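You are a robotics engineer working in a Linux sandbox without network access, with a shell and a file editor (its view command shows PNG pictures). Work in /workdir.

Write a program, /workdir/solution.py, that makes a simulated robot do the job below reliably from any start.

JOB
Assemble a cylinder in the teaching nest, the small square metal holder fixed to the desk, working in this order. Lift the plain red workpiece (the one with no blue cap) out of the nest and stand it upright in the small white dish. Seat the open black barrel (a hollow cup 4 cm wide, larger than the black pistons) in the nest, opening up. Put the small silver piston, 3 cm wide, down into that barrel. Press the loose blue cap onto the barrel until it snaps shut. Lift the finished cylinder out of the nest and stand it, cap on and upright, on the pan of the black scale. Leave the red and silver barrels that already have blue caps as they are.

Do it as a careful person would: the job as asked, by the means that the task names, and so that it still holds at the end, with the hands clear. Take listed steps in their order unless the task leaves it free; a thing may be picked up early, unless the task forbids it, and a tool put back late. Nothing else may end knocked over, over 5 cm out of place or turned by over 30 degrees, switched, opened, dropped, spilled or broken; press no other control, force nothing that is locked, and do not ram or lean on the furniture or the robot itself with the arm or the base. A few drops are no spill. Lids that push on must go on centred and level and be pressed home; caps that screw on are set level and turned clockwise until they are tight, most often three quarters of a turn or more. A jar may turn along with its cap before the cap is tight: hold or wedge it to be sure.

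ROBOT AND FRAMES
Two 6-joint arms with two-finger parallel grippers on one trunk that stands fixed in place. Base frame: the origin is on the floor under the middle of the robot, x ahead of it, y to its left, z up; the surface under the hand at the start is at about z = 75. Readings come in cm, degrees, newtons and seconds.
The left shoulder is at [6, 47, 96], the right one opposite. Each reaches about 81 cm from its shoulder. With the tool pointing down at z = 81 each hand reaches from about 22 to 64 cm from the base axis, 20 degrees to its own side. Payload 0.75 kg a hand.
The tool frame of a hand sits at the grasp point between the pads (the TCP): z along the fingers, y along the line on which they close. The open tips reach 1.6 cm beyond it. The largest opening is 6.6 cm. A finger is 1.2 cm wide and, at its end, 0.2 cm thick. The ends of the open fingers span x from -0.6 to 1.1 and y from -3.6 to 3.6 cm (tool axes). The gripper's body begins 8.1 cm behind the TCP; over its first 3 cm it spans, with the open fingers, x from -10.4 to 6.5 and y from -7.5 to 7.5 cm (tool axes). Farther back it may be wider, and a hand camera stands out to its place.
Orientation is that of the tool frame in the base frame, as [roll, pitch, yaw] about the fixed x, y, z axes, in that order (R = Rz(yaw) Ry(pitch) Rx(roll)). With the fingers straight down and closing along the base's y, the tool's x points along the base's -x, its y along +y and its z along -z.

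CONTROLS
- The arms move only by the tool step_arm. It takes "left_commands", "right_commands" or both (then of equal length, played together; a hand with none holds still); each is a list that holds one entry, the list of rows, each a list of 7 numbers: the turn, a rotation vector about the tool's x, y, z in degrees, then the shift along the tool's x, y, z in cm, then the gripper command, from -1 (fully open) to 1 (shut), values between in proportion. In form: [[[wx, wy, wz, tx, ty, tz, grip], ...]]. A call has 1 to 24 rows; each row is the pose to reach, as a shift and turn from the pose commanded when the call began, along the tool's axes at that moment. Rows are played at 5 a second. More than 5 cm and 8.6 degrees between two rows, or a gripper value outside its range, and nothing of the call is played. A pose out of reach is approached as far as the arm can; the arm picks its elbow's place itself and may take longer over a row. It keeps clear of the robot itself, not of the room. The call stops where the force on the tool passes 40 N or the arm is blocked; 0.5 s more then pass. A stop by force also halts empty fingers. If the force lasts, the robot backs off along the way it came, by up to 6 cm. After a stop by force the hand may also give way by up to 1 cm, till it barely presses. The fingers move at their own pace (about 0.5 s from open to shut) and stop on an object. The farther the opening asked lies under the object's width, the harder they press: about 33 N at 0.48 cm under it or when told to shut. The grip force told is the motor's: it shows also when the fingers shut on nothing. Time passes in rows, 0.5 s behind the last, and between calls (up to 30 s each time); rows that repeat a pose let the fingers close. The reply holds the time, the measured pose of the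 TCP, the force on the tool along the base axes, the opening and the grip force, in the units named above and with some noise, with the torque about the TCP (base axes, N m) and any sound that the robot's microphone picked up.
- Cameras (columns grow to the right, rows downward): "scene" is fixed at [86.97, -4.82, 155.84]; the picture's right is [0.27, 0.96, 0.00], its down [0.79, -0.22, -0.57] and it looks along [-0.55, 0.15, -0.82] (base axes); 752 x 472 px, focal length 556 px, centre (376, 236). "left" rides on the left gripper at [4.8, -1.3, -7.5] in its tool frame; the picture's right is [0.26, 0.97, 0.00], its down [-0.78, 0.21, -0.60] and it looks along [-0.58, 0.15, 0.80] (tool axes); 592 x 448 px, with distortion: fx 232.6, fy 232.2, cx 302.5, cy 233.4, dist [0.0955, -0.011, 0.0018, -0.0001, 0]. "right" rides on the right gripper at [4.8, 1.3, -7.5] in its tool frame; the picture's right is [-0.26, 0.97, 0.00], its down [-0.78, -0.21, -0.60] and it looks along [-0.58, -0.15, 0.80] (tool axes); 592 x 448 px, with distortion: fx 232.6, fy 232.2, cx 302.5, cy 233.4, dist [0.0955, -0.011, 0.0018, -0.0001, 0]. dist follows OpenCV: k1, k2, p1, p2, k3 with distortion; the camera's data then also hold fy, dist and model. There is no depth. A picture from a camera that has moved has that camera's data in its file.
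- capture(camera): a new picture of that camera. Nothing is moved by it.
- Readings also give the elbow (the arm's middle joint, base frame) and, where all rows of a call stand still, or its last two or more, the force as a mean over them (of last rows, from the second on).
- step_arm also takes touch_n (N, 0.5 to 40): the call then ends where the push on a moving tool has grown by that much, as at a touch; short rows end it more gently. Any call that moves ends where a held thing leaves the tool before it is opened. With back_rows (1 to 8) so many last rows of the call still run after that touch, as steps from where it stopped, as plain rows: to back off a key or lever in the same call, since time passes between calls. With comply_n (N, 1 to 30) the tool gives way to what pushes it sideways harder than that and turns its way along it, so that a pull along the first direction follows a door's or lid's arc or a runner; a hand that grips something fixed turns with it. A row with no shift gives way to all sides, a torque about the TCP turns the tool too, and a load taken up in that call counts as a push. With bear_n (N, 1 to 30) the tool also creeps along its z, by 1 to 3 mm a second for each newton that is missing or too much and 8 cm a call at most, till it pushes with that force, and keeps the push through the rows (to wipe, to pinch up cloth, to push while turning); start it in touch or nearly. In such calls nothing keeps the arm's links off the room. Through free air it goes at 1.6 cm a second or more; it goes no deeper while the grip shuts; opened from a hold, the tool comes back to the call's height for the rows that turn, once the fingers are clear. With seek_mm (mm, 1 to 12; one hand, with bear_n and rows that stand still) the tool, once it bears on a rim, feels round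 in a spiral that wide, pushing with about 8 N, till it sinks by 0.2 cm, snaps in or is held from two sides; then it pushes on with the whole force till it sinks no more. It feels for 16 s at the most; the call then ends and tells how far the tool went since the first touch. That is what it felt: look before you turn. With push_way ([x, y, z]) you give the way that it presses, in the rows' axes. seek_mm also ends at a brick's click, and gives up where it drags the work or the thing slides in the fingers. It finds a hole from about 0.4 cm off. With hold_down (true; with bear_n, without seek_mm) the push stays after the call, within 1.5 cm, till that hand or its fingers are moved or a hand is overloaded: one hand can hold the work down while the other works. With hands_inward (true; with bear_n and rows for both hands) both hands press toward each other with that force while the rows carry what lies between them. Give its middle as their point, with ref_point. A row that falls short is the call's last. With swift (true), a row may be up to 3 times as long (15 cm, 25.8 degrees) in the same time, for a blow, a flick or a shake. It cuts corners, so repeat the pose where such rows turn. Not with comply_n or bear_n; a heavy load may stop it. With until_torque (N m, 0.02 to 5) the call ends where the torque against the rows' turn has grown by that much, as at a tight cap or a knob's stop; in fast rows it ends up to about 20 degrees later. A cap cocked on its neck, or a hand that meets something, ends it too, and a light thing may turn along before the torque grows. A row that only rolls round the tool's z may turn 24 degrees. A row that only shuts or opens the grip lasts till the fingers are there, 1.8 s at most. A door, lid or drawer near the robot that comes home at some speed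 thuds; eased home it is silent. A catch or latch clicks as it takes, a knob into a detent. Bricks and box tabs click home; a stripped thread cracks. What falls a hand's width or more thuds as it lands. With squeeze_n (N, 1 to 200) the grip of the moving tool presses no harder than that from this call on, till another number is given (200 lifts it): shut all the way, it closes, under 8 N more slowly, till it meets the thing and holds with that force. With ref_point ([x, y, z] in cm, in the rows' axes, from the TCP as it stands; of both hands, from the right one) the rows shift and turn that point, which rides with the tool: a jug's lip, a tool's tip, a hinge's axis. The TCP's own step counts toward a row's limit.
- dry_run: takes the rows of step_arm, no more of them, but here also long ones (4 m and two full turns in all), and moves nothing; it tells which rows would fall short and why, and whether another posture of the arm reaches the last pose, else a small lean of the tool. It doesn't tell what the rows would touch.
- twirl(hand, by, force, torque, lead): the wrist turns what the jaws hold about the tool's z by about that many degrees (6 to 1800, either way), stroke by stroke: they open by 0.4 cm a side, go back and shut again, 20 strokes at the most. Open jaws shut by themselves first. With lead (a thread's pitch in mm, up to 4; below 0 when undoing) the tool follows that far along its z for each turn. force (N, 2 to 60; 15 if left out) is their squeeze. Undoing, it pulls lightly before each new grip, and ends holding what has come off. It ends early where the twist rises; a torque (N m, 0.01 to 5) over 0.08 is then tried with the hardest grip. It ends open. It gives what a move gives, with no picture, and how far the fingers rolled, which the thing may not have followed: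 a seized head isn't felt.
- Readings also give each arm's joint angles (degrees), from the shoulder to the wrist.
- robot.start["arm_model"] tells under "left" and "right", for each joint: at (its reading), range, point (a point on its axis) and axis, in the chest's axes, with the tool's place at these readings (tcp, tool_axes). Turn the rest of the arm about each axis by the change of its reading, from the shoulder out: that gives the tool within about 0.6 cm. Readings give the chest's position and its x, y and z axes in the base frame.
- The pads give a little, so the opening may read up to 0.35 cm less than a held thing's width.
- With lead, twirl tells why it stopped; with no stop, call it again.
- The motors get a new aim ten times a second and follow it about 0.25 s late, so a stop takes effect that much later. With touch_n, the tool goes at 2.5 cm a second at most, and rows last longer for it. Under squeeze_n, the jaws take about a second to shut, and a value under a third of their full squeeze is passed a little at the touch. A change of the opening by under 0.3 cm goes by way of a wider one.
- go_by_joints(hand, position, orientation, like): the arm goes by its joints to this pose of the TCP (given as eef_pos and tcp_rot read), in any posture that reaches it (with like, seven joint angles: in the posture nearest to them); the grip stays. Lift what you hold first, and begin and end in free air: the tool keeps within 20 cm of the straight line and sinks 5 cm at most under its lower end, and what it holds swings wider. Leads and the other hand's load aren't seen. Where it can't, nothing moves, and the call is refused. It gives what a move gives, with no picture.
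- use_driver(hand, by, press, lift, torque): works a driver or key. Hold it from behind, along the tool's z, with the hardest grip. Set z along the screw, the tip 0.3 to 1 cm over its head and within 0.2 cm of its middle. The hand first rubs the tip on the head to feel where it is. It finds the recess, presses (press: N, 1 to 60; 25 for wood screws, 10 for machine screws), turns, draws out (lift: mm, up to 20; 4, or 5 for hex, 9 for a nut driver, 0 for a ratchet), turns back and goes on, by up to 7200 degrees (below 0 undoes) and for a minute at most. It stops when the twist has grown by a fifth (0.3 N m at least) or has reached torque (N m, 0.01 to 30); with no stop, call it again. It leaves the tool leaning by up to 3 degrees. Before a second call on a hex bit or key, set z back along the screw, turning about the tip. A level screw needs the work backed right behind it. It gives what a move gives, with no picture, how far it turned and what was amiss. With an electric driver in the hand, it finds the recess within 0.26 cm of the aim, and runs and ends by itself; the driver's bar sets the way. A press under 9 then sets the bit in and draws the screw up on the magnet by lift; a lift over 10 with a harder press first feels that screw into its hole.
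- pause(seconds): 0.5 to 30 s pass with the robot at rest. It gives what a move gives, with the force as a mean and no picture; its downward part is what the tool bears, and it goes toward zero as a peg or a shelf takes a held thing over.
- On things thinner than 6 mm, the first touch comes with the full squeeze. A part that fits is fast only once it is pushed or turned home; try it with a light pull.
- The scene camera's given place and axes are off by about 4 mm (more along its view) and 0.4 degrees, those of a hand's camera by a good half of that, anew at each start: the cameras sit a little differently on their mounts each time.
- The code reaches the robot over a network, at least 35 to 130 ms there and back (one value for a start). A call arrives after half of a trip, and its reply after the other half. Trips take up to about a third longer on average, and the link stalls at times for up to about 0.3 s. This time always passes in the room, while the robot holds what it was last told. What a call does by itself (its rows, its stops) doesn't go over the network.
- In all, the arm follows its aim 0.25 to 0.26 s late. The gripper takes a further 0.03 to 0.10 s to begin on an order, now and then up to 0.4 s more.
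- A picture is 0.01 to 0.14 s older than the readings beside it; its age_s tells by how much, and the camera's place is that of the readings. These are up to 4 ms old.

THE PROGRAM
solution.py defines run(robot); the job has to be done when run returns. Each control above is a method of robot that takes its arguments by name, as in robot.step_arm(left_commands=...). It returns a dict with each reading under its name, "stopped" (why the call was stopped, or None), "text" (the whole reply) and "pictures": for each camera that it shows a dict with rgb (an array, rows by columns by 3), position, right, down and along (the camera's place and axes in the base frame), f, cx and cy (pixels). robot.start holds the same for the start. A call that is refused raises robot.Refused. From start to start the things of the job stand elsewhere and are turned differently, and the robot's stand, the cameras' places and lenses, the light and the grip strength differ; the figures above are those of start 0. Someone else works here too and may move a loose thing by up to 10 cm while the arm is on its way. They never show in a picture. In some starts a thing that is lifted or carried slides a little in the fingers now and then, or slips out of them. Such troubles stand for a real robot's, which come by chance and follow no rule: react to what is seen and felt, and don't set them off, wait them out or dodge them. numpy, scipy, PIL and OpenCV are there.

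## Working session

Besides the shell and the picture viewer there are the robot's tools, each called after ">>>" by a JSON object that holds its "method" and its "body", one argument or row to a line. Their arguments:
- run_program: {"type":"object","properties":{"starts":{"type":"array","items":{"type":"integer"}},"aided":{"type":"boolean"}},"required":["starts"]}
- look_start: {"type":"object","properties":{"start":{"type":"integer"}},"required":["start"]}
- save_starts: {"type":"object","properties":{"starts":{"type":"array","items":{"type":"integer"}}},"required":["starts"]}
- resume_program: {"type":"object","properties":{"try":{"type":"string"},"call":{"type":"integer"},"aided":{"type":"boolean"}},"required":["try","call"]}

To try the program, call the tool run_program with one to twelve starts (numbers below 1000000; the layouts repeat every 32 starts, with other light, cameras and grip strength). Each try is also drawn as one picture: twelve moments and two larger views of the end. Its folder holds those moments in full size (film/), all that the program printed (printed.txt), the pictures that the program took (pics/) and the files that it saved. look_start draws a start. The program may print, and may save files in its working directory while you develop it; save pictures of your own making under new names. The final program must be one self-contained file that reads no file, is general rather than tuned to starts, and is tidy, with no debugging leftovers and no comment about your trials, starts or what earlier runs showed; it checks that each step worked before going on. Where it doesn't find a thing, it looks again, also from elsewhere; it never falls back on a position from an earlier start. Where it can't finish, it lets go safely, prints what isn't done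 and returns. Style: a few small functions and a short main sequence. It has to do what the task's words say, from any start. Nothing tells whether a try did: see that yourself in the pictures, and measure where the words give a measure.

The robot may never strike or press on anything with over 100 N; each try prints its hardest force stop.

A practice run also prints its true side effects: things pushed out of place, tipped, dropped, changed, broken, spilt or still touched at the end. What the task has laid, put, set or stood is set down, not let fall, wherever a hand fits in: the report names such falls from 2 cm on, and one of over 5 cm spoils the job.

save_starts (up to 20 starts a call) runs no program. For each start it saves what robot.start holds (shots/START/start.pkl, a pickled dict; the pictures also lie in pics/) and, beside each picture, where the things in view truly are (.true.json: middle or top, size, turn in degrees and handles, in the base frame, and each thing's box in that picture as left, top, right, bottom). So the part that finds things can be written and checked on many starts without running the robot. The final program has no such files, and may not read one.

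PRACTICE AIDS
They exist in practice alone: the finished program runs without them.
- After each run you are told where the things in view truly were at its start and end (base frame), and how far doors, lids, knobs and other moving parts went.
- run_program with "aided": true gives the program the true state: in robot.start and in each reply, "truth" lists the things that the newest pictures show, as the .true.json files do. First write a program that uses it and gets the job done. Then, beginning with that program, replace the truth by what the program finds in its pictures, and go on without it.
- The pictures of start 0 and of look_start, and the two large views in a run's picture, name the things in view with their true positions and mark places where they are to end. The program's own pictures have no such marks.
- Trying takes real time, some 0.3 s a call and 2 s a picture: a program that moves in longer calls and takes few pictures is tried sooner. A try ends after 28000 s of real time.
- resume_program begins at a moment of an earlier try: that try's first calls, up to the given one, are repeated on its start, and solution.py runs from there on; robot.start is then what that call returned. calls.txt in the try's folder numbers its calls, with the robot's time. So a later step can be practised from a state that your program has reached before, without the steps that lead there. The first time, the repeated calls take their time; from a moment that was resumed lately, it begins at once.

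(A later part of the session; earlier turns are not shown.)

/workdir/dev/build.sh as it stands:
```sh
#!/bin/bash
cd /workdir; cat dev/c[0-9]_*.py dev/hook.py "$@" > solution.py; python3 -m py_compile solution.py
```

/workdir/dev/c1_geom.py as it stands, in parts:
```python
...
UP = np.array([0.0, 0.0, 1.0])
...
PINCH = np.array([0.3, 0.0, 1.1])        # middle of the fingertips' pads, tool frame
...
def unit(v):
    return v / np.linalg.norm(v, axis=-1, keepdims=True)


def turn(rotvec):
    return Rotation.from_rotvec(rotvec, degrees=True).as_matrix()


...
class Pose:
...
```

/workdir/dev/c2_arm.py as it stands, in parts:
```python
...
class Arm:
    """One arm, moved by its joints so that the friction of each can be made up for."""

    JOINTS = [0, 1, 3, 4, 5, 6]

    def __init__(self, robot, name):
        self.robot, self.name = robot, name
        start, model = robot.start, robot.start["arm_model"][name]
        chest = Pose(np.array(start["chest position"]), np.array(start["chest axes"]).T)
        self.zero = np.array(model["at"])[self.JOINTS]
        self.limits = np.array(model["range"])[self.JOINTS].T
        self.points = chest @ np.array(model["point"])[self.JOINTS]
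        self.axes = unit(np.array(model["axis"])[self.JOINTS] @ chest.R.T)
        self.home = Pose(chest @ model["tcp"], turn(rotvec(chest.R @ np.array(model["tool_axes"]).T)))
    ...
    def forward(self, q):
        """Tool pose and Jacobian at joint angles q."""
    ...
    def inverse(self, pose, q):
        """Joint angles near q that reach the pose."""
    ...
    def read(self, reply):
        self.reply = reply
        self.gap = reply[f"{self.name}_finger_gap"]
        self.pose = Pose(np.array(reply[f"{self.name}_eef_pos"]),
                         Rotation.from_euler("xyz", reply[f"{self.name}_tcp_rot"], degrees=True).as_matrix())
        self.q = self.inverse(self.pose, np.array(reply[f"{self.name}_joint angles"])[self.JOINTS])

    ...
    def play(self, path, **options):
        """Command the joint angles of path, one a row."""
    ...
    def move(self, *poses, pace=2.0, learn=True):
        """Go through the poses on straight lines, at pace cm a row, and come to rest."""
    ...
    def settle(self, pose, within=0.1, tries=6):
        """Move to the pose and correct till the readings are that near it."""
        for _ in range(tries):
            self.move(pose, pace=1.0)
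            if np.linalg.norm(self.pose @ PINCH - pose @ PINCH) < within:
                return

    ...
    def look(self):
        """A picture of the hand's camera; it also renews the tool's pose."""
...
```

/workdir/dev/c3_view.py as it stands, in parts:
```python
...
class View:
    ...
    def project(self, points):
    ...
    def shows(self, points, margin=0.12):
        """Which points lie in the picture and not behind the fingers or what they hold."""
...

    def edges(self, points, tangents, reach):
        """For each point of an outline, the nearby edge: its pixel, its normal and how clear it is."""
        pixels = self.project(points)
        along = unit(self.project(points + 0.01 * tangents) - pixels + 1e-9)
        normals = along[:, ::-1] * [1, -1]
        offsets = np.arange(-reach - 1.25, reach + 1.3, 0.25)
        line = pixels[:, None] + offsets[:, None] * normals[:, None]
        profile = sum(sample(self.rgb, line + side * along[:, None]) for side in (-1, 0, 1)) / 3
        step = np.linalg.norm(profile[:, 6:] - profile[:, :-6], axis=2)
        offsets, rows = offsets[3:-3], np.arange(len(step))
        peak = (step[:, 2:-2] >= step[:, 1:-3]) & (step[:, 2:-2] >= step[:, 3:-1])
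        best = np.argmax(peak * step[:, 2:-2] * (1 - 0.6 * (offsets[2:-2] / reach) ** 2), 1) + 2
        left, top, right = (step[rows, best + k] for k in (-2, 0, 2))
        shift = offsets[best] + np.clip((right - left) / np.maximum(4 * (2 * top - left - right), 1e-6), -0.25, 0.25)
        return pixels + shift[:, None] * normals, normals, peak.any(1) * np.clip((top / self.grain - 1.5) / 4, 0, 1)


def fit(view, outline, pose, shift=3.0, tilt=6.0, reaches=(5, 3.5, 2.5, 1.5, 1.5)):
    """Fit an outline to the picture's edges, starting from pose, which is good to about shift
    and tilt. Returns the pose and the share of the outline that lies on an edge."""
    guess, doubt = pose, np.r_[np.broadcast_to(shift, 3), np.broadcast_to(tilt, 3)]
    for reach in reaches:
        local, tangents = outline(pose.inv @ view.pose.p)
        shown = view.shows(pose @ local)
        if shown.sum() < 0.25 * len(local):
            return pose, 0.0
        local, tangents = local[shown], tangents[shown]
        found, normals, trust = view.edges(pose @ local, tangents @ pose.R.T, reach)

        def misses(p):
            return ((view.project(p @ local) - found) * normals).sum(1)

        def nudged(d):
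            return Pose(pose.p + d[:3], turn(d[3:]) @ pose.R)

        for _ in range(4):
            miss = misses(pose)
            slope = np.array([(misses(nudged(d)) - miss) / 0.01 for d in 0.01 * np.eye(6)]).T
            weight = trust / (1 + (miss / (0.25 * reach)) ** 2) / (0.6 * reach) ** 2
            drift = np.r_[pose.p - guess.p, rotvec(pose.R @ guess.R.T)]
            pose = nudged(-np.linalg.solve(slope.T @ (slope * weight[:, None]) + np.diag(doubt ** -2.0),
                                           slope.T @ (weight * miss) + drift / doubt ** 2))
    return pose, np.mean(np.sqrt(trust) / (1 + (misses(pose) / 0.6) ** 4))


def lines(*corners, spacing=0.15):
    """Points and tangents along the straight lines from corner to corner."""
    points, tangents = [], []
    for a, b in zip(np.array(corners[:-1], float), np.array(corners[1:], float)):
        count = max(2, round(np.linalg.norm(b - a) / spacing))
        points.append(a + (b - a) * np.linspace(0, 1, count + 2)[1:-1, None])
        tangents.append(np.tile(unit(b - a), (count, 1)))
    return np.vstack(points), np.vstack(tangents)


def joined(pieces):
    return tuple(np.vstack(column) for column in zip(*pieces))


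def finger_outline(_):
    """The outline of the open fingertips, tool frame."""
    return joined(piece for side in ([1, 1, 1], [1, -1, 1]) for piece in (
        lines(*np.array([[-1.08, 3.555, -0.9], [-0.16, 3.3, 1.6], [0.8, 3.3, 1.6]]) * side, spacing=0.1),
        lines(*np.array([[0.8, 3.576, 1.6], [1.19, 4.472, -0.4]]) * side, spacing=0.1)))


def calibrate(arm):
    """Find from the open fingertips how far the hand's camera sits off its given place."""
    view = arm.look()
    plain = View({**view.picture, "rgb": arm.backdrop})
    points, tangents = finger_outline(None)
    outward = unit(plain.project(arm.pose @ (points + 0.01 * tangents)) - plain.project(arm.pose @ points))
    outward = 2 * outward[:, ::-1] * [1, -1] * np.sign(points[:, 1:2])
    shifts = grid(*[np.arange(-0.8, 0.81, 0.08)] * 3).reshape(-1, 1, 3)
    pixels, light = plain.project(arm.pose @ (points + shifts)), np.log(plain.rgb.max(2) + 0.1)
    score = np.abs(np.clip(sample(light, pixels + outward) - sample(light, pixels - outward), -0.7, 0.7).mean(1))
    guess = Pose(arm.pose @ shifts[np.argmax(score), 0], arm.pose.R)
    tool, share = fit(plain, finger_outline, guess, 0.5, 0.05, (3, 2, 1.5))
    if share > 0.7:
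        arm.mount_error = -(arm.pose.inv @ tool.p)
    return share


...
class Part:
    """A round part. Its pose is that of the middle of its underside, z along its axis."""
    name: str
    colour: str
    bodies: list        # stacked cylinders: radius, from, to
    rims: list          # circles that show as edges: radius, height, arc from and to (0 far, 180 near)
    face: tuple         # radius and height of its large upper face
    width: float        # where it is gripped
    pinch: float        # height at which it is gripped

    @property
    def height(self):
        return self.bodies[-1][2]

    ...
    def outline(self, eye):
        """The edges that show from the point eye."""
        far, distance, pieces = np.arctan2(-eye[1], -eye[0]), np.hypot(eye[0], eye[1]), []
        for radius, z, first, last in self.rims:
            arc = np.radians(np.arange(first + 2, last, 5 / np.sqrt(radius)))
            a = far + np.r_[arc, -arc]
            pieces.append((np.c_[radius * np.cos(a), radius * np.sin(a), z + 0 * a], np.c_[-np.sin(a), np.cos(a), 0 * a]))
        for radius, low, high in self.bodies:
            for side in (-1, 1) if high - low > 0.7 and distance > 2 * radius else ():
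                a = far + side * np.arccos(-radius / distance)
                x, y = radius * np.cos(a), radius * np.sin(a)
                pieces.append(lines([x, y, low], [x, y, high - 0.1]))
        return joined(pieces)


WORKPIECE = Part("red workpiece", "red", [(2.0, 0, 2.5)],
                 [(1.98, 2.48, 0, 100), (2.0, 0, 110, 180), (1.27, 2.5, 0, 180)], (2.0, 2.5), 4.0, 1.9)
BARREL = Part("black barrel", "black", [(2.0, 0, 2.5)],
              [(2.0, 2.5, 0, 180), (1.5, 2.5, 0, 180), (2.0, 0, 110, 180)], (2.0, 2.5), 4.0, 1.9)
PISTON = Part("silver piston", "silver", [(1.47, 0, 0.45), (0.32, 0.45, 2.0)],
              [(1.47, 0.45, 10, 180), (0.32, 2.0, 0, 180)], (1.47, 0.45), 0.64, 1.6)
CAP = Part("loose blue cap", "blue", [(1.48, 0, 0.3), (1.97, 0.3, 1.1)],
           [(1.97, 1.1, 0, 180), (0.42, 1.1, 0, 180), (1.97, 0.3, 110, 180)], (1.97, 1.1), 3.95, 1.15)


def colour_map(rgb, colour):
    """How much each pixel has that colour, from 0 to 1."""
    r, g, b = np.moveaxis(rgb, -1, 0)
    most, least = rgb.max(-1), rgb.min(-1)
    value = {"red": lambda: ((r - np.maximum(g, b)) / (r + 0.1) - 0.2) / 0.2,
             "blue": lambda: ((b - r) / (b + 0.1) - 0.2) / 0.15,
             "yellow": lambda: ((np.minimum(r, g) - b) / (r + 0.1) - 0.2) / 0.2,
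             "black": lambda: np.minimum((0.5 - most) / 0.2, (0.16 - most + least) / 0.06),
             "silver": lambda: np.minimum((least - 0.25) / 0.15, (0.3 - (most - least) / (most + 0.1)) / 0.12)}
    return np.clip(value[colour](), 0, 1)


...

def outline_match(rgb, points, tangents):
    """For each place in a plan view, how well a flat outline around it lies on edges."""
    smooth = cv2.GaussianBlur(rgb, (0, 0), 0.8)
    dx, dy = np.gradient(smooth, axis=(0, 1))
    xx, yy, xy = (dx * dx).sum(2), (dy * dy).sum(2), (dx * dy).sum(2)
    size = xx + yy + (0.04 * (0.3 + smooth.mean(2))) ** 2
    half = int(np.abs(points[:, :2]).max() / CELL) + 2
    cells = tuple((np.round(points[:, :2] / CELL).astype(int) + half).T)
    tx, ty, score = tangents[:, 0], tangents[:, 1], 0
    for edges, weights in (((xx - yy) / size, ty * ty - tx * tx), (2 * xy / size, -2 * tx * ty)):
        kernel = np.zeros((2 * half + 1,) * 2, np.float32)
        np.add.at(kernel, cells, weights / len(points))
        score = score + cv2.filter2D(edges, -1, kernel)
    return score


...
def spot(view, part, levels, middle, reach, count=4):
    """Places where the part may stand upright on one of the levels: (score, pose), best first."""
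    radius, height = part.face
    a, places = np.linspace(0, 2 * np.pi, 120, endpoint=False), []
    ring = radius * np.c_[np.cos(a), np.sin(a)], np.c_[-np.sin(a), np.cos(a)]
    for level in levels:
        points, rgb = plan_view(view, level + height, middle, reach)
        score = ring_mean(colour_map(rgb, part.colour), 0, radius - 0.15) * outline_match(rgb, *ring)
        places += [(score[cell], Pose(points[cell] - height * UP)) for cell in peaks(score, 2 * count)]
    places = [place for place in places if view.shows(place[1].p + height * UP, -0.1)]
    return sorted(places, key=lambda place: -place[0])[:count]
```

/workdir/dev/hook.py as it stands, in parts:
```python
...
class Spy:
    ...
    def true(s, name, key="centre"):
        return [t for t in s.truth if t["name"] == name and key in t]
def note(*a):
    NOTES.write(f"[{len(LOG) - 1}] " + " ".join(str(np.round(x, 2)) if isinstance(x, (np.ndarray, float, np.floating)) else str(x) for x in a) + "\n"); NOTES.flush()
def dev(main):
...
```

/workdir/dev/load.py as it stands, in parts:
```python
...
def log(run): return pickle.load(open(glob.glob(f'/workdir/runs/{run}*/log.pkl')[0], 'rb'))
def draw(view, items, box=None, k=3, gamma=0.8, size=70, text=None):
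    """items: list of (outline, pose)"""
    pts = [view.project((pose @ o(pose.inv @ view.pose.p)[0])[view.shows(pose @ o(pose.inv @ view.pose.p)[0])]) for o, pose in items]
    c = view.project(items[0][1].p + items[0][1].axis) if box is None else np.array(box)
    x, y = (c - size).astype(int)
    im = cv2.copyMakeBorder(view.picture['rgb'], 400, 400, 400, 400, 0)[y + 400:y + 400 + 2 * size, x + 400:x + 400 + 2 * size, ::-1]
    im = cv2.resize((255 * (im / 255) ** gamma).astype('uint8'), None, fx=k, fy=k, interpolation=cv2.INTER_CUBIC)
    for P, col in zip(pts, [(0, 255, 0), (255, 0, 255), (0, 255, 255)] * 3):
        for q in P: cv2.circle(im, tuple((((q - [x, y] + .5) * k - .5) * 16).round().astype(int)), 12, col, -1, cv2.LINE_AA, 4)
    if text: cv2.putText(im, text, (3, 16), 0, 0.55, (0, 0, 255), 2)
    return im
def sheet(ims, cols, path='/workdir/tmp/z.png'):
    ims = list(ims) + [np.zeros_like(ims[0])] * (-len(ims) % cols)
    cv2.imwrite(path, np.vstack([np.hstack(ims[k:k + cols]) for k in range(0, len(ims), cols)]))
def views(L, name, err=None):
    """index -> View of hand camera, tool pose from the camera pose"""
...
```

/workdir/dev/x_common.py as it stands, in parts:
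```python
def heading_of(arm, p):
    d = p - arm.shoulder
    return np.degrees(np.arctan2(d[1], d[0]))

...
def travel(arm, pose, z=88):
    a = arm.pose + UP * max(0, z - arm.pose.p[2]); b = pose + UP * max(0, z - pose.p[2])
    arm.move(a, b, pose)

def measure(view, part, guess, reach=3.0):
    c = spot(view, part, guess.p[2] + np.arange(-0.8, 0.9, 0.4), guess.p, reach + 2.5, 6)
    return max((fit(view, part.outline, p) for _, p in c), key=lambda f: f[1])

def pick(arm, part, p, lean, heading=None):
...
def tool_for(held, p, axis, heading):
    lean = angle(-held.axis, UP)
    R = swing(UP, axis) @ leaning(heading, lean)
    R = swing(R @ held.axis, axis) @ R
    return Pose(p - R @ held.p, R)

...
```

View /workdir/tmp/z.png

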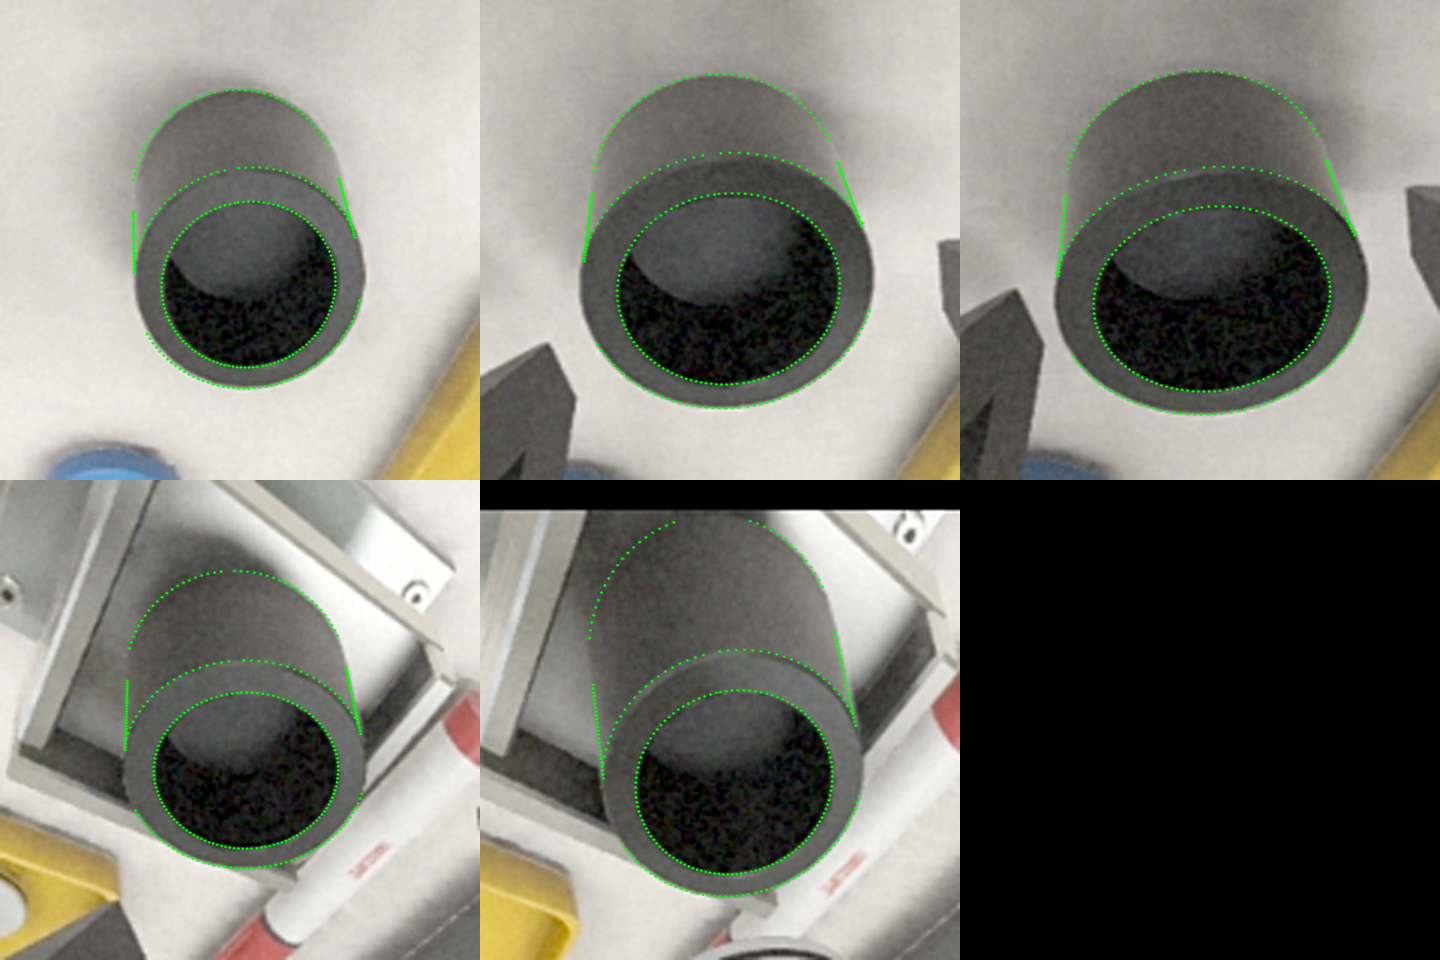

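```bash
cd /workdir; cat > tmp/b6.py <<'E'
exec(open('dev/load.py').read())
rows=[]
for run in ('004','005'):
    L=log(run)
    class Rb: start=L[0]['r']
    arm=Arm(Rb,'right'); cmd=None
    for i,l in enumerate(L):
        if l['call']=='go_by_joints':
            cmd=Pose(np.array(l['kw']['position']),Rotation.from_euler('xyz',l['kw']['orientation'],degrees=True).as_matrix())
        elif l['call']=='step_arm':
            r=np.array(l['kw']['right_commands'][0][-1]); cmd=cmd@Pose(r[3:6],turn(r[:3]))
            arm.read(l['r']); qc=arm.inverse(cmd,arm.q); J=arm.forward(arm.q)[1]
            Jm=J.copy(); Jm[:3]*=180/np.pi/100
            tau=Jm.T@np.r_[l['r']['right_ft_force'],l['r']['right_wrist_torque']]
            rows.append(np.r_[int(run),i,qc-arm.q,tau,l['r']['right_ft_force'],arm.q])
rows=np.array(rows)
print(rows[-12:,:17].round(2))
for j in range(6):
    a=np.polyfit(rows[:,2+j],rows[:,8+j],1); print(j,a.round(3),np.std(np.polyval(a,rows[:,2+j])-rows[:,8+j]).round(3), np.std(rows[:,8+j]).round(2))
print(L[-2]['r']['text'])
E
python3 tmp/b6.py
```

```text
[[ 5.   25.   -0.01 -1.88  0.08  0.25 -0.43 -0.1  -0.42  1.32  0.43 -0.   -0.05  0.05  1.4   0.6  -2.6 ]
 [ 5.   27.    0.09 -1.69 -0.43  0.31 -0.09 -0.17 -0.72  2.36  2.64 -0.03  0.91  0.06 -3.   -4.9  -3.4 ]
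 [ 5.   28.   -0.02 -1.72 -0.14  0.18 -0.38 -0.24  1.06  0.62 -0.99  0.07 -0.46 -0.06  3.1   5.8  -1.6 ]
 [ 5.   30.    0.02 -1.7  -0.12 -0.26 -0.52  0.35  0.23  3.06  4.37  0.07  1.81  0.07 -7.9  -7.9  -3.5 ]
 [ 5.   31.   -0.01 -1.72 -0.05 -0.45 -0.43  0.42  0.78  1.54  1.88 -0.01  0.65 -0.09 -3.9  -2.5  -2.2 ]
 [ 5.   32.   -0.   -1.67 -0.28  0.58 -0.33 -0.78 -0.68  2.15  2.97 -0.02  1.12  0.07 -4.4  -6.3  -2.7 ]
 [ 5.   33.    0.01 -1.72 -0.17 -0.18 -0.43  0.4  -0.68  0.58  0.07  0.01  0.19  0.08  2.1   0.7  -0.6 ]
 [ 5.   36.    0.05 -1.4  -0.17 -0.42 -0.14  0.47  0.9   1.35  2.71 -0.02  1.12 -0.09 -6.9  -5.4  -1.2 ]
 [ 5.   38.   -0.03 -1.16 -0.11  0.19  0.17 -0.16 -0.28 -0.51  1.22  0.03  0.48  0.07 -4.7  -5.6   1.4 ]
 [ 5.   40.   -0.   -0.83  0.02 -0.14 -0.1   0.33  0.11 -1.91 -0.67  0.16  0.06  0.11 -1.3  -1.1   3.8 ]
 [ 5.   42.    0.02 -1.71 -0.16 -0.41 -0.39  0.32  0.14 -0.11 -1.66 -0.05 -0.84 -0.06  4.6   5.3  -0.9 ]
 [ 5.   44.    0.01 -1.75 -0.19 -0.63 -0.14  0.54  0.45  1.9   2.56 -0.04  0.96 -0.05 -4.9  -4.2  -2.9 ]]
0 [-2.242  0.024] 0.48 0.5
1 [-1.799 -2.095] 1.538 1.65
2 [-2.176 -0.201] 2.715 2.79
3 [0.025 0.006] 0.085 0.09
4 [-0.381  0.19 ] 1.522 1.52
5 [-0.077  0.004] 0.058 0.06
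clock: 139.9
left_eef_pos: [32.82, 13.21, 101.63]
left_tcp_rot: [179.4, -0.4, 179.9]
left_ft_force: [0.0, 1.0, 0.1]
left_wrist_torque: [-0.04, 0.0, 0.01]
left_finger_gap: 6.6
left_gripper_force: 0.2
left_joint angles: [51.6, 14.9, 0.0, 78.7, 0.0, 87.2, 51.4]
left_elbow: [14.39, 36.51, 123.5]
right_eef_pos: [48.08, -1.13, 88.13]
right_tcp_rot: [177.9, 38.0, -133.8]
right_ft_force: [-4.9, -4.2, -2.9]
right_wrist_torque: [0.23, -0.35, -0.03]
right_finger_gap: 1.35
right_gripper_force: 0.0
right_joint angles: [47.0, 36.7, 0.0, 78.1, 3.6, 27.2, -2.6]
right_elbow: [21.48, -30.4, 116.5]
right joints allow a turn about the tool's z of: [170.0, -170.0]
chest position: [0.02, -0.0, 96.0]
chest axes: [[1.0, 0.0, 0.0], [0.0, 1.0, 0.0], [0.0, 0.0, 1.0]]
```

```bash
cd /workdir; python3 - <<'E'
s=open('dev/c3_view.py').read()
def rep(a,b,n=1):
    global s
    assert s.count(a)>=1,a
    s=s.replace(a,b)
rep('''    def edges(self, points, tangents, reach):
        """For each point of an outline, the nearby edge: its pixel, its normal and how clear it is."""
''','''    def edges(self, points, tangents, contrast, reach):
        """For each point of an outline, the nearby edge: its pixel, its normal and how clear it is."""
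''')
rep('''        step = np.linalg.norm(profile[:, 6:] - profile[:, :-6], axis=2)
''','''        step = profile[:, 6:] - profile[:, :-6]
        step = np.where(contrast == 0, np.linalg.norm(step, axis=2), np.maximum(0, contrast * step.sum(2) / 1.7))
''')
rep('''        local, tangents = outline(pose.inv @ view.pose.p)
        shown = view.shows(pose @ local)
        if shown.sum() < 0.25 * len(local):
            return pose, 0.0
        local, tangents = local[shown], tangents[shown]
        found, normals, trust = view.edges(pose @ local, tangents @ pose.R.T, reach)
''','''        marks = outline(pose.inv @ view.pose.p)
        shown = view.shows(pose @ marks[:, :3])
        if shown.mean() < 0.25:
            return pose, 0.0
        local, tangents, contrast = np.split(marks[shown], [3, 6], axis=1)
        found, normals, trust = view.edges(pose @ local, tangents @ pose.R.T, contrast, reach)
''')
a=s.index('def lines('); b=s.index('def calibrate(')
s=s[:a]+'''# An outline has a row for each of its points: place, tangent, and +1 or -1 where it is
# known that the picture is lighter or darker on its left.

def lines(*corners, spacing=0.15):
    """The outline that runs straight from corner to corner."""
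    pieces = []
    for a, b in zip(np.array(corners[:-1], float), np.array(corners[1:], float)):
        count = max(2, round(np.linalg.norm(b - a) / spacing))
        pieces += [[*(a + (b - a) * k / (count + 1)), *unit(b - a), 0] for k in range(1, count + 1)]
    return np.array(pieces)


def circle(radius, z, angles, contrast=0):
    """The outline of a level circle at these angles (radians)."""
    cos, sin, one = np.cos(angles), np.sin(angles), np.ones_like(angles)
    return np.c_[radius * cos, radius * sin, z * one, -sin, cos, 0 * one, contrast * one]


FINGERTIPS = np.vstack([lines(*np.array(corners) * [1, side, 1], spacing=0.1) for side in (1, -1) for corners in (
    [[-1.08, 3.555, -0.9], [-0.16, 3.3, 1.6], [0.8, 3.3, 1.6]], [[0.8, 3.576, 1.6], [1.19, 4.472, -0.4]])])


'''+s[b:]
rep("points, tangents = finger_outline(None)","points, tangents = FINGERTIPS[:, :3], FINGERTIPS[:, 3:6]")
rep("fit(plain, finger_outline, guess","fit(plain, lambda eye: FINGERTIPS, guess")
rep("rims: list          # circles that show as edges: radius, height, arc from and to (0 far, 180 near)","rims: list          # circles that show as edges: radius, height, arc from and to (0 far, 180 near), contrast")
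rep('''        for radius, z, first, last in self.rims:
            arc = np.radians(np.arange(first + 2, last, 5 / np.sqrt(radius)))
            a = far + np.r_[arc, -arc]
            pieces.append((np.c_[radius * np.cos(a), radius * np.sin(a), z + 0 * a], np.c_[-np.sin(a), np.cos(a), 0 * a]))
''','''        for radius, z, first, last, contrast in self.rims:
            arc = np.radians(np.arange(first + 2, last, 5 / np.sqrt(radius)))
            pieces.append(circle(radius, z, far + np.r_[arc, -arc], contrast))
''')
rep("pieces.append(lines([x, y, low], [x, y, high - 0.1]))\n        return joined(pieces)","pieces.append(lines([x, y, low + 0.1], [x, y, high - 0.1]))\n        return np.vstack(pieces)")
a=s.index('WORKPIECE = '); b=s.index('def colour_map(')
s=s[:a]+'''WORKPIECE = Part("red workpiece", "red", [(2.0, 0, 2.5)],
                 [(1.98, 2.48, 0, 100, 0), (2.0, 0.1, 110, 180, 0), (1.27, 2.5, 0, 180, 0)], (2.0, 2.5), 4.0, 1.9)
BARREL = Part("black barrel", "black", [(1.98, 0, 2.5)],
              [(2.0, 2.5, 0, 180, 0), (1.52, 2.48, 0, 180, 0), (2.0, 0.1, 110, 180, 0)], (2.0, 2.5), 4.0, 1.9)
PISTON = Part("silver piston", "silver", [(1.48, 0, 0.6), (0.4, 0.6, 2.0)],
              [(1.39, 0.56, 18, 75, 0), (1.48, 0.53, 120, 180, 0), (1.49, 0.37, 100, 180, 1), (1.49, 0.24, 100, 180, -1),
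               (1.48, 0.05, 110, 180, 0), (0.32, 2.0, 0, 180, 0)], (1.42, 0.57), 0.8, 1.6)
CAP = Part("loose blue cap", "blue", [(1.48, 0, 0.3), (1.97, 0.3, 1.1)],
           [(1.97, 1.1, 0, 180, 0), (0.42, 1.1, 0, 180, 0), (1.97, 0.3, 110, 180, 0)], (1.97, 1.1), 3.95, 1.15)


'''+s[b:]
rep("def outline_match(rgb, points, tangents):","def outline_match(rgb, outline):")
rep("    smooth = cv2.GaussianBlur(rgb, (0, 0), 0.8)\n","    smooth, points, tangents = cv2.GaussianBlur(rgb, (0, 0), 0.8), outline[:, :2], outline[:, 3:5]\n")
rep('''    a, places = np.linspace(0, 2 * np.pi, 120, endpoint=False), []
    ring = radius * np.c_[np.cos(a), np.sin(a)], np.c_[-np.sin(a), np.cos(a)]
''','''    ring, places = circle(radius, 0, np.radians(np.arange(0, 360, 3))), []
''')
rep("outline_match(rgb, *ring)","outline_match(rgb, ring)")
open('dev/c3_view.py','w').write(s)
s=open('dev/load.py').read()
s=s.replace("o(pose.inv @ view.pose.p)[0]","o(pose.inv @ view.pose.p)[:, :3]")
open('dev/load.py','w').write(s)
s=open('dev/c2_arm.py').read()
s=s.replace('''    JOINTS = [0, 1, 3, 4, 5, 6]
''','''    JOINTS = [0, 1, 3, 4, 5, 6]
    STIFFNESS = np.array([0.75, 4.6, 4.0, 0.18, 0.65, 0.18])     # N m for each degree that a joint gives
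''')
open('dev/c2_arm.py','w').write(s)
E
cat > dev/e5.py <<'E'
RESUME = ("005", 104)
def main(robot):
    arm = Arm(robot, "right"); arm.read(robot.now); arm.mount_error = np.array([-.11, -.04, -.16])
    nest = np.array([48.5, -1.0, 78.7])
    arm.opening = 1.3
    held, axis = pick(arm, CAP, [65, -19, 75.0], 33)
    hd = heading_of(arm, nest)
    goal = tool_for(held, nest + 2.5 * UP, UP, hd)
    travel(arm, goal + 3.5 * UP)
    v = arm.look(); v.blockers = [(CAP, arm.pose @ held)]
    barrel, share = measure(v, BARREL, Pose(nest)); note("barrel", barrel.p, np.degrees(barrel.axis[:2]), share)
    for h in (2.0, 1.2, 0.6, 0.3):
        goal = tool_for(held, barrel @ [0, 0, 2.5 + h], barrel.axis, hd)
        arm.settle(goal, 0.1 if h > 0.5 else 0.05)
        v = arm.look()
        cap, s1 = fit(v, CAP.outline, arm.pose @ held, 0.2, 3); held = arm.pose.inv @ cap
        v.blockers = [(CAP, cap)]
        barrel, s2 = fit(v, BARREL.outline, barrel, 0.2, 1.5)
        note(h, "held", held.p, s1, "barrel", barrel.p, np.degrees(barrel.axis[:2]), s2, "rel", (barrel.inv @ cap).p, np.degrees((barrel.inv @ cap).axis[:2]), "miss", arm.pose @ PINCH - goal @ PINCH)
    tr = lambda: [(t["centre"], t["tilt"]) for t in robot.true("blue barrel cap") + robot.true("black cylinder barrel") if t["centre"][2] > 79]
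    note(tr())
    goal = tool_for(held, barrel @ [0, 0, 2.5 - 0.2], barrel.axis, hd)
    arm.move(goal, pace=0.3, learn=False); arm.look()
    note("miss", arm.pose @ PINCH - goal @ PINCH, tr())
    q0 = arm.q.copy(); J = arm.forward(q0)[1]
    c = (arm.pose @ held).p - arm.pose.p
    for F in (4, 8, 12, 16, 20, 25, 30):
        f = np.array([0, 0, -F])
        tau = np.degrees(J[:3].T @ f) / 100 + J[3:].T @ np.cross(c / 100, f)
        dq = tau / arm.STIFFNESS
        arm.play([q0 + arm.lead.mean(0) + dq] * 4); arm.look()
        note(F, "dq", dq, "moved", arm.q - q0, "miss", arm.pose @ PINCH - goal @ PINCH, arm.reply["right_ft_force"], tr(), [l for l in arm.reply["text"].split("\n") if not l.startswith(("left", "right", "chest", "clock"))])
run = dev(main)
E
dev/build.sh dev/x_common.py dev/e5.py
```

```text
(no output)
```

>>> {"method": "resume_program", "body": {
  "try": "005_start5",
  "call": 104,
  "aided": true
}}

```text
start 5: the program ran to its end; ended at 197 s after 48 calls; force stops 0; side effects: black barrel/cap is still touched; picture: runs/006_start5/film.png
truly, at the start (base frame, cm): red workpiece middle [48.5, -1.5, 80.0], turned -90.0 degrees; white weighing dish top [32.9, 2.2, 75.2], turned -94.0 degrees; black cylinder barrel middle [56.8, -17.6, 76.2], turned -97.0 degrees; teaching nest on the desk top [48.5, -1.5, 78.8], turned -90.0 degrees; silver piston middle [59.7, -3.5, 76.4], turned -90.0 degrees; black cylinder barrel top [56.8, -17.6, 75.3], turned -97.0 degrees; parts scale pan top [58.8, 18.0, 76.8], turned -90.0 degrees; blue barrel cap middle [50.0, -19.0, 77.8], turned -90.0 degrees; red cylinder barrel middle [50.0, -19.0, 76.2], turned -90.0 degrees; blue barrel cap middle [50.0, -11.0, 77.8], turned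 -90.0 degrees; white weighing dish middle [32.9, 2.2, 75.6], turned -94.0 degrees; parts scale tare button middle [48.4, 12.5, 76.9], slid to -0.0 (shut 0.0, open 0.2); grey workpiece pallet middle [54.5, -35.0, 75.6], turned -90.0 degrees; silver cylinder barrel middle [50.0, -11.0, 76.2], turned -90.0 degrees; marker pen middle [54.0, 5.0, 75.9], turned -2.0 degrees; parts scale middle [57.0, 18.0, 75.9], turned -90.0 degrees
truly, at the end (base frame, cm): red workpiece middle [33.0, 2.3, 76.6], turned -75.0 degrees; white weighing dish top [33.0, 2.4, 75.2], turned -94.0 degrees; black cylinder barrel middle [47.8, -1.8, 80.0], turned -80.0 degrees; teaching nest on the desk top [48.5, -1.5, 78.8], turned -90.0 degrees; black cylinder barrel top [47.8, -1.8, 79.1], turned -80.0 degrees; parts scale pan top [58.8, 18.0, 76.8], turned -90.0 degrees; blue barrel cap middle [47.8, -1.8, 81.5], turned -70.0 degrees; blue barrel cap middle [50.0, -11.0, 77.8], turned -90.0 degrees; silver cylinder barrel middle [50.0, -11.0, 76.2], turned -90.0 degrees; marker pen middle [54.0, 5.0, 75.9], turned -2.0 degrees; parts scale tare button middle [48.4, 12.5, 76.9], slid to -0.0 (shut 0.0, open 0.2); yellow piston tray middle [62.0, -6.0, 75.8], turned -90.0 degrees; white weighing dish middle [33.0, 2.4, 75.6], turned -94.0 degrees; blue barrel cap middle [50.0, -19.0, 77.8], turned -90.0 degrees; black piston middle [64.3, -3.5, 76.4], turned -90.0 degrees; red cylinder barrel middle [50.0, -19.0, 76.2], turned -90.0 degrees
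truly, parts that move: parts scale tare button slides from 0 (shut) to 2 (open) mm: -0 at the start, -0 to -0 on the way, -0 at the end; feed key slides from 0 (shut) to 2 (open) mm: -0 at the start, -0 to -0 on the way, -0 at the end
```

```bash
cd /workdir; cat runs/006_start5/notes.txt | cut -c1-330; cat > tmp/b7.py <<'E'
exec(open('dev/load.py').read())
L=log('006'); V=views(L,'right',[-.11,-.04,-.16])
print(list(V))
ims=[]
def crop(v,p,s=75,k=3,g=0.7):
    c=v.project(np.array(p))
    x,y=(c-s).astype(int)
    im=cv2.copyMakeBorder(v.picture['rgb'],200,200,200,200,0)[y+200:y+200+2*s,x+200:x+200+2*s,::-1]
    return cv2.resize((255*(im/255)**g).astype('uint8'),None,fx=k,fy=k,interpolation=cv2.INTER_CUBIC)
K=list(V)
for i in K[:6]+K[7:]:
    v=V[i]
    im=crop(v,v.tool@[0.8,0,2.0] if i>K[1] else [65,-19,75.5]); cv2.putText(im,str(i),(5,20),0,0.7,(0,0,255),2); ims.append(im)
sheet(ims[:16],4)
E
python3 tmp/b7.py
```

```text
[3] loose blue cap [ 64.86 -18.82  75.11] [1.45 0.32] 0.84
[5]  h 3.0 miss [-0.12  0.02  0.18] [ 64.91 -18.83  75.09] [1.34 0.32] 0.89 [ 0.15 -0.27  0.35  0.2   0.23  0.25 -0.15 -2.7  -0.9  -0.2  -0.53 -0.2 ]
[7]  h 1.2 miss [0.06 0.1  0.  ] [ 64.92 -18.84  75.09] [1.1  0.24] 0.86 [ 0.15 -0.41  0.35  0.2   0.23  0.27 -0.15 -2.7  -0.6  -0.25 -0.73 -0.2 ]
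[13]  h 0 miss [-0.04  0.01  0.02] [ 64.93 -18.85  75.08] [0.91 0.05] 0.84 [ 0.15 -0.39  0.2   0.21  0.15 -0.01 -0.18 -2.7  -0.64 -0.01 -0.33 -0.11]
[14] gap 3.8 33.2
[17] held [ 0.9  -0.02  2.11] [ 0.88 -0.01  2.12] [-0.54 -0.   -0.84] [-0.54 -0.   -0.84] 0.91 [{'name': 'blue barrel cap', 'centre': [65.0, -18.9, 79.4], 'size': [3.9, 3.9, 1.1], 'yaw': -90.0, 'tilt': 0, 'foot_top_z': [78.8, 80.0]}, {'name': 'blue barrel cap', 'centre': [50.0, -19.0, 77.8], 'size': [3.9, 3.9, 1.1], 'yaw': -90.0
[19] barrel [48.49 -1.02 78.71] [-0.01 -0.19] 0.71
[23] 2.0 held [0.89 0.   2.1 ] 0.88 barrel [48.46 -1.02 78.76] [ 0.09 -0.5 ] 0.67 rel [-0.03  0.04  4.46] [ 0.11 -0.24] miss [-0.03  0.02 -0.01]
[25] 1.2 held [0.9  0.   2.09] 0.86 barrel [48.47 -1.02 78.73] [0.31 0.43] 0.59 rel [-0.08 -0.04  3.67] [-0.2  -0.68] miss [-0.05  0.03 -0.06]
[27] 0.6 held [ 0.91 -0.    2.07] 0.88 barrel [48.48 -1.01 78.71] [0.64 1.26] 0.64 rel [-0.15 -0.08  3.14] [-0.27 -0.56] miss [-0.09 -0.    0.01]
[31] 0.3 held [0.92 0.01 2.06] 0.88 barrel [48.43 -1.06 78.8 ] [0.68 0.91] 0.66 rel [-0.04  0.08  2.68] [0.34 0.14] miss [-0.08  0.   -0.04]
[31] [([48.6, -1.0, 82.0], 1), ([48.6, -1.2, 80.0], 0)]
[33] miss [-0.02  0.04  0.06] [([48.6, -1.1, 81.7], 1), ([48.6, -1.1, 80.0], 0)]
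[35] 4 dq [0.   0.54 0.38 0.04 0.66 0.  ] moved [ 0.01  0.01 -0.   -0.1   0.41  0.14] miss [-0.1  -0.07 -0.02] [2.9, 2.7, 0.5] [([48.5, -1.2, 81.6], 1), ([48.5, -1.2, 80.1], 1)] ['heard: snap']
[37] 8 dq [0.   1.09 0.75 0.09 1.32 0.  ] moved [-0.   -0.05  0.09 -0.09  0.46  0.24] miss [-0.13 -0.11 -0.03] [9.0, 9.0, 5.8] [([48.5, -1.2, 81.6], 1), ([48.5, -1.2, 80.0], 1)] []
[39] 12 dq [0.   1.63 1.13 0.13 1.98 0.  ] moved [ 0.01 -0.1   0.12  0.14  0.86  0.34] miss [-0.26 -0.18 -0.07] [9.2, 11.1, 8.4] [([48.3, -1.3, 81.6], 0), ([48.3, -1.3, 80.0], 0)] []
[41] 16 dq [0.   2.18 1.51 0.18 2.65 0.01] moved [-0.02 -0.2   0.21  0.28  1.21 -0.  ] miss [-0.35 -0.28 -0.08] [11.3, 10.9, 12.3] [([48.2, -1.4, 81.5], 0), ([48.2, -1.4, 80.0], 0)] []
[43] 20 dq [0.   2.72 1.88 0.22 3.31 0.01] moved [-0.02 -0.42  0.48  0.31  1.63  0.13] miss [-0.51 -0.45 -0.1 ] [10.5, 11.5, 17.0] [([48.1, -1.6, 81.5], 0), ([48.1, -1.6, 80.0], 0)] []
[45] 25 dq [0.   3.4  2.35 0.28 4.13 0.01] moved [ 0.03 -0.53  0.57  0.06  2.34  0.39] miss [-0.68 -0.63 -0.15] [4.1, 5.2, 21.6] [([47.9, -1.7, 81.5], 0), ([47.9, -1.7, 80.0], 0)] []
[47] 30 dq [0.   4.08 2.82 0.33 4.96 0.01] moved [ 0.03 -0.59  0.57  0.    2.89  0.4 ] miss [-0.78 -0.77 -0.19] [13.5, 13.0, 27.8] [([47.8, -1.8, 81.5], 0), ([47.8, -1.8, 80.0], 0)] []
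[3, 5, 7, 13, 15, 17, 19, 23, 25, 27, 31, 33, 35, 37, 39, 41, 43, 45, 47]
```

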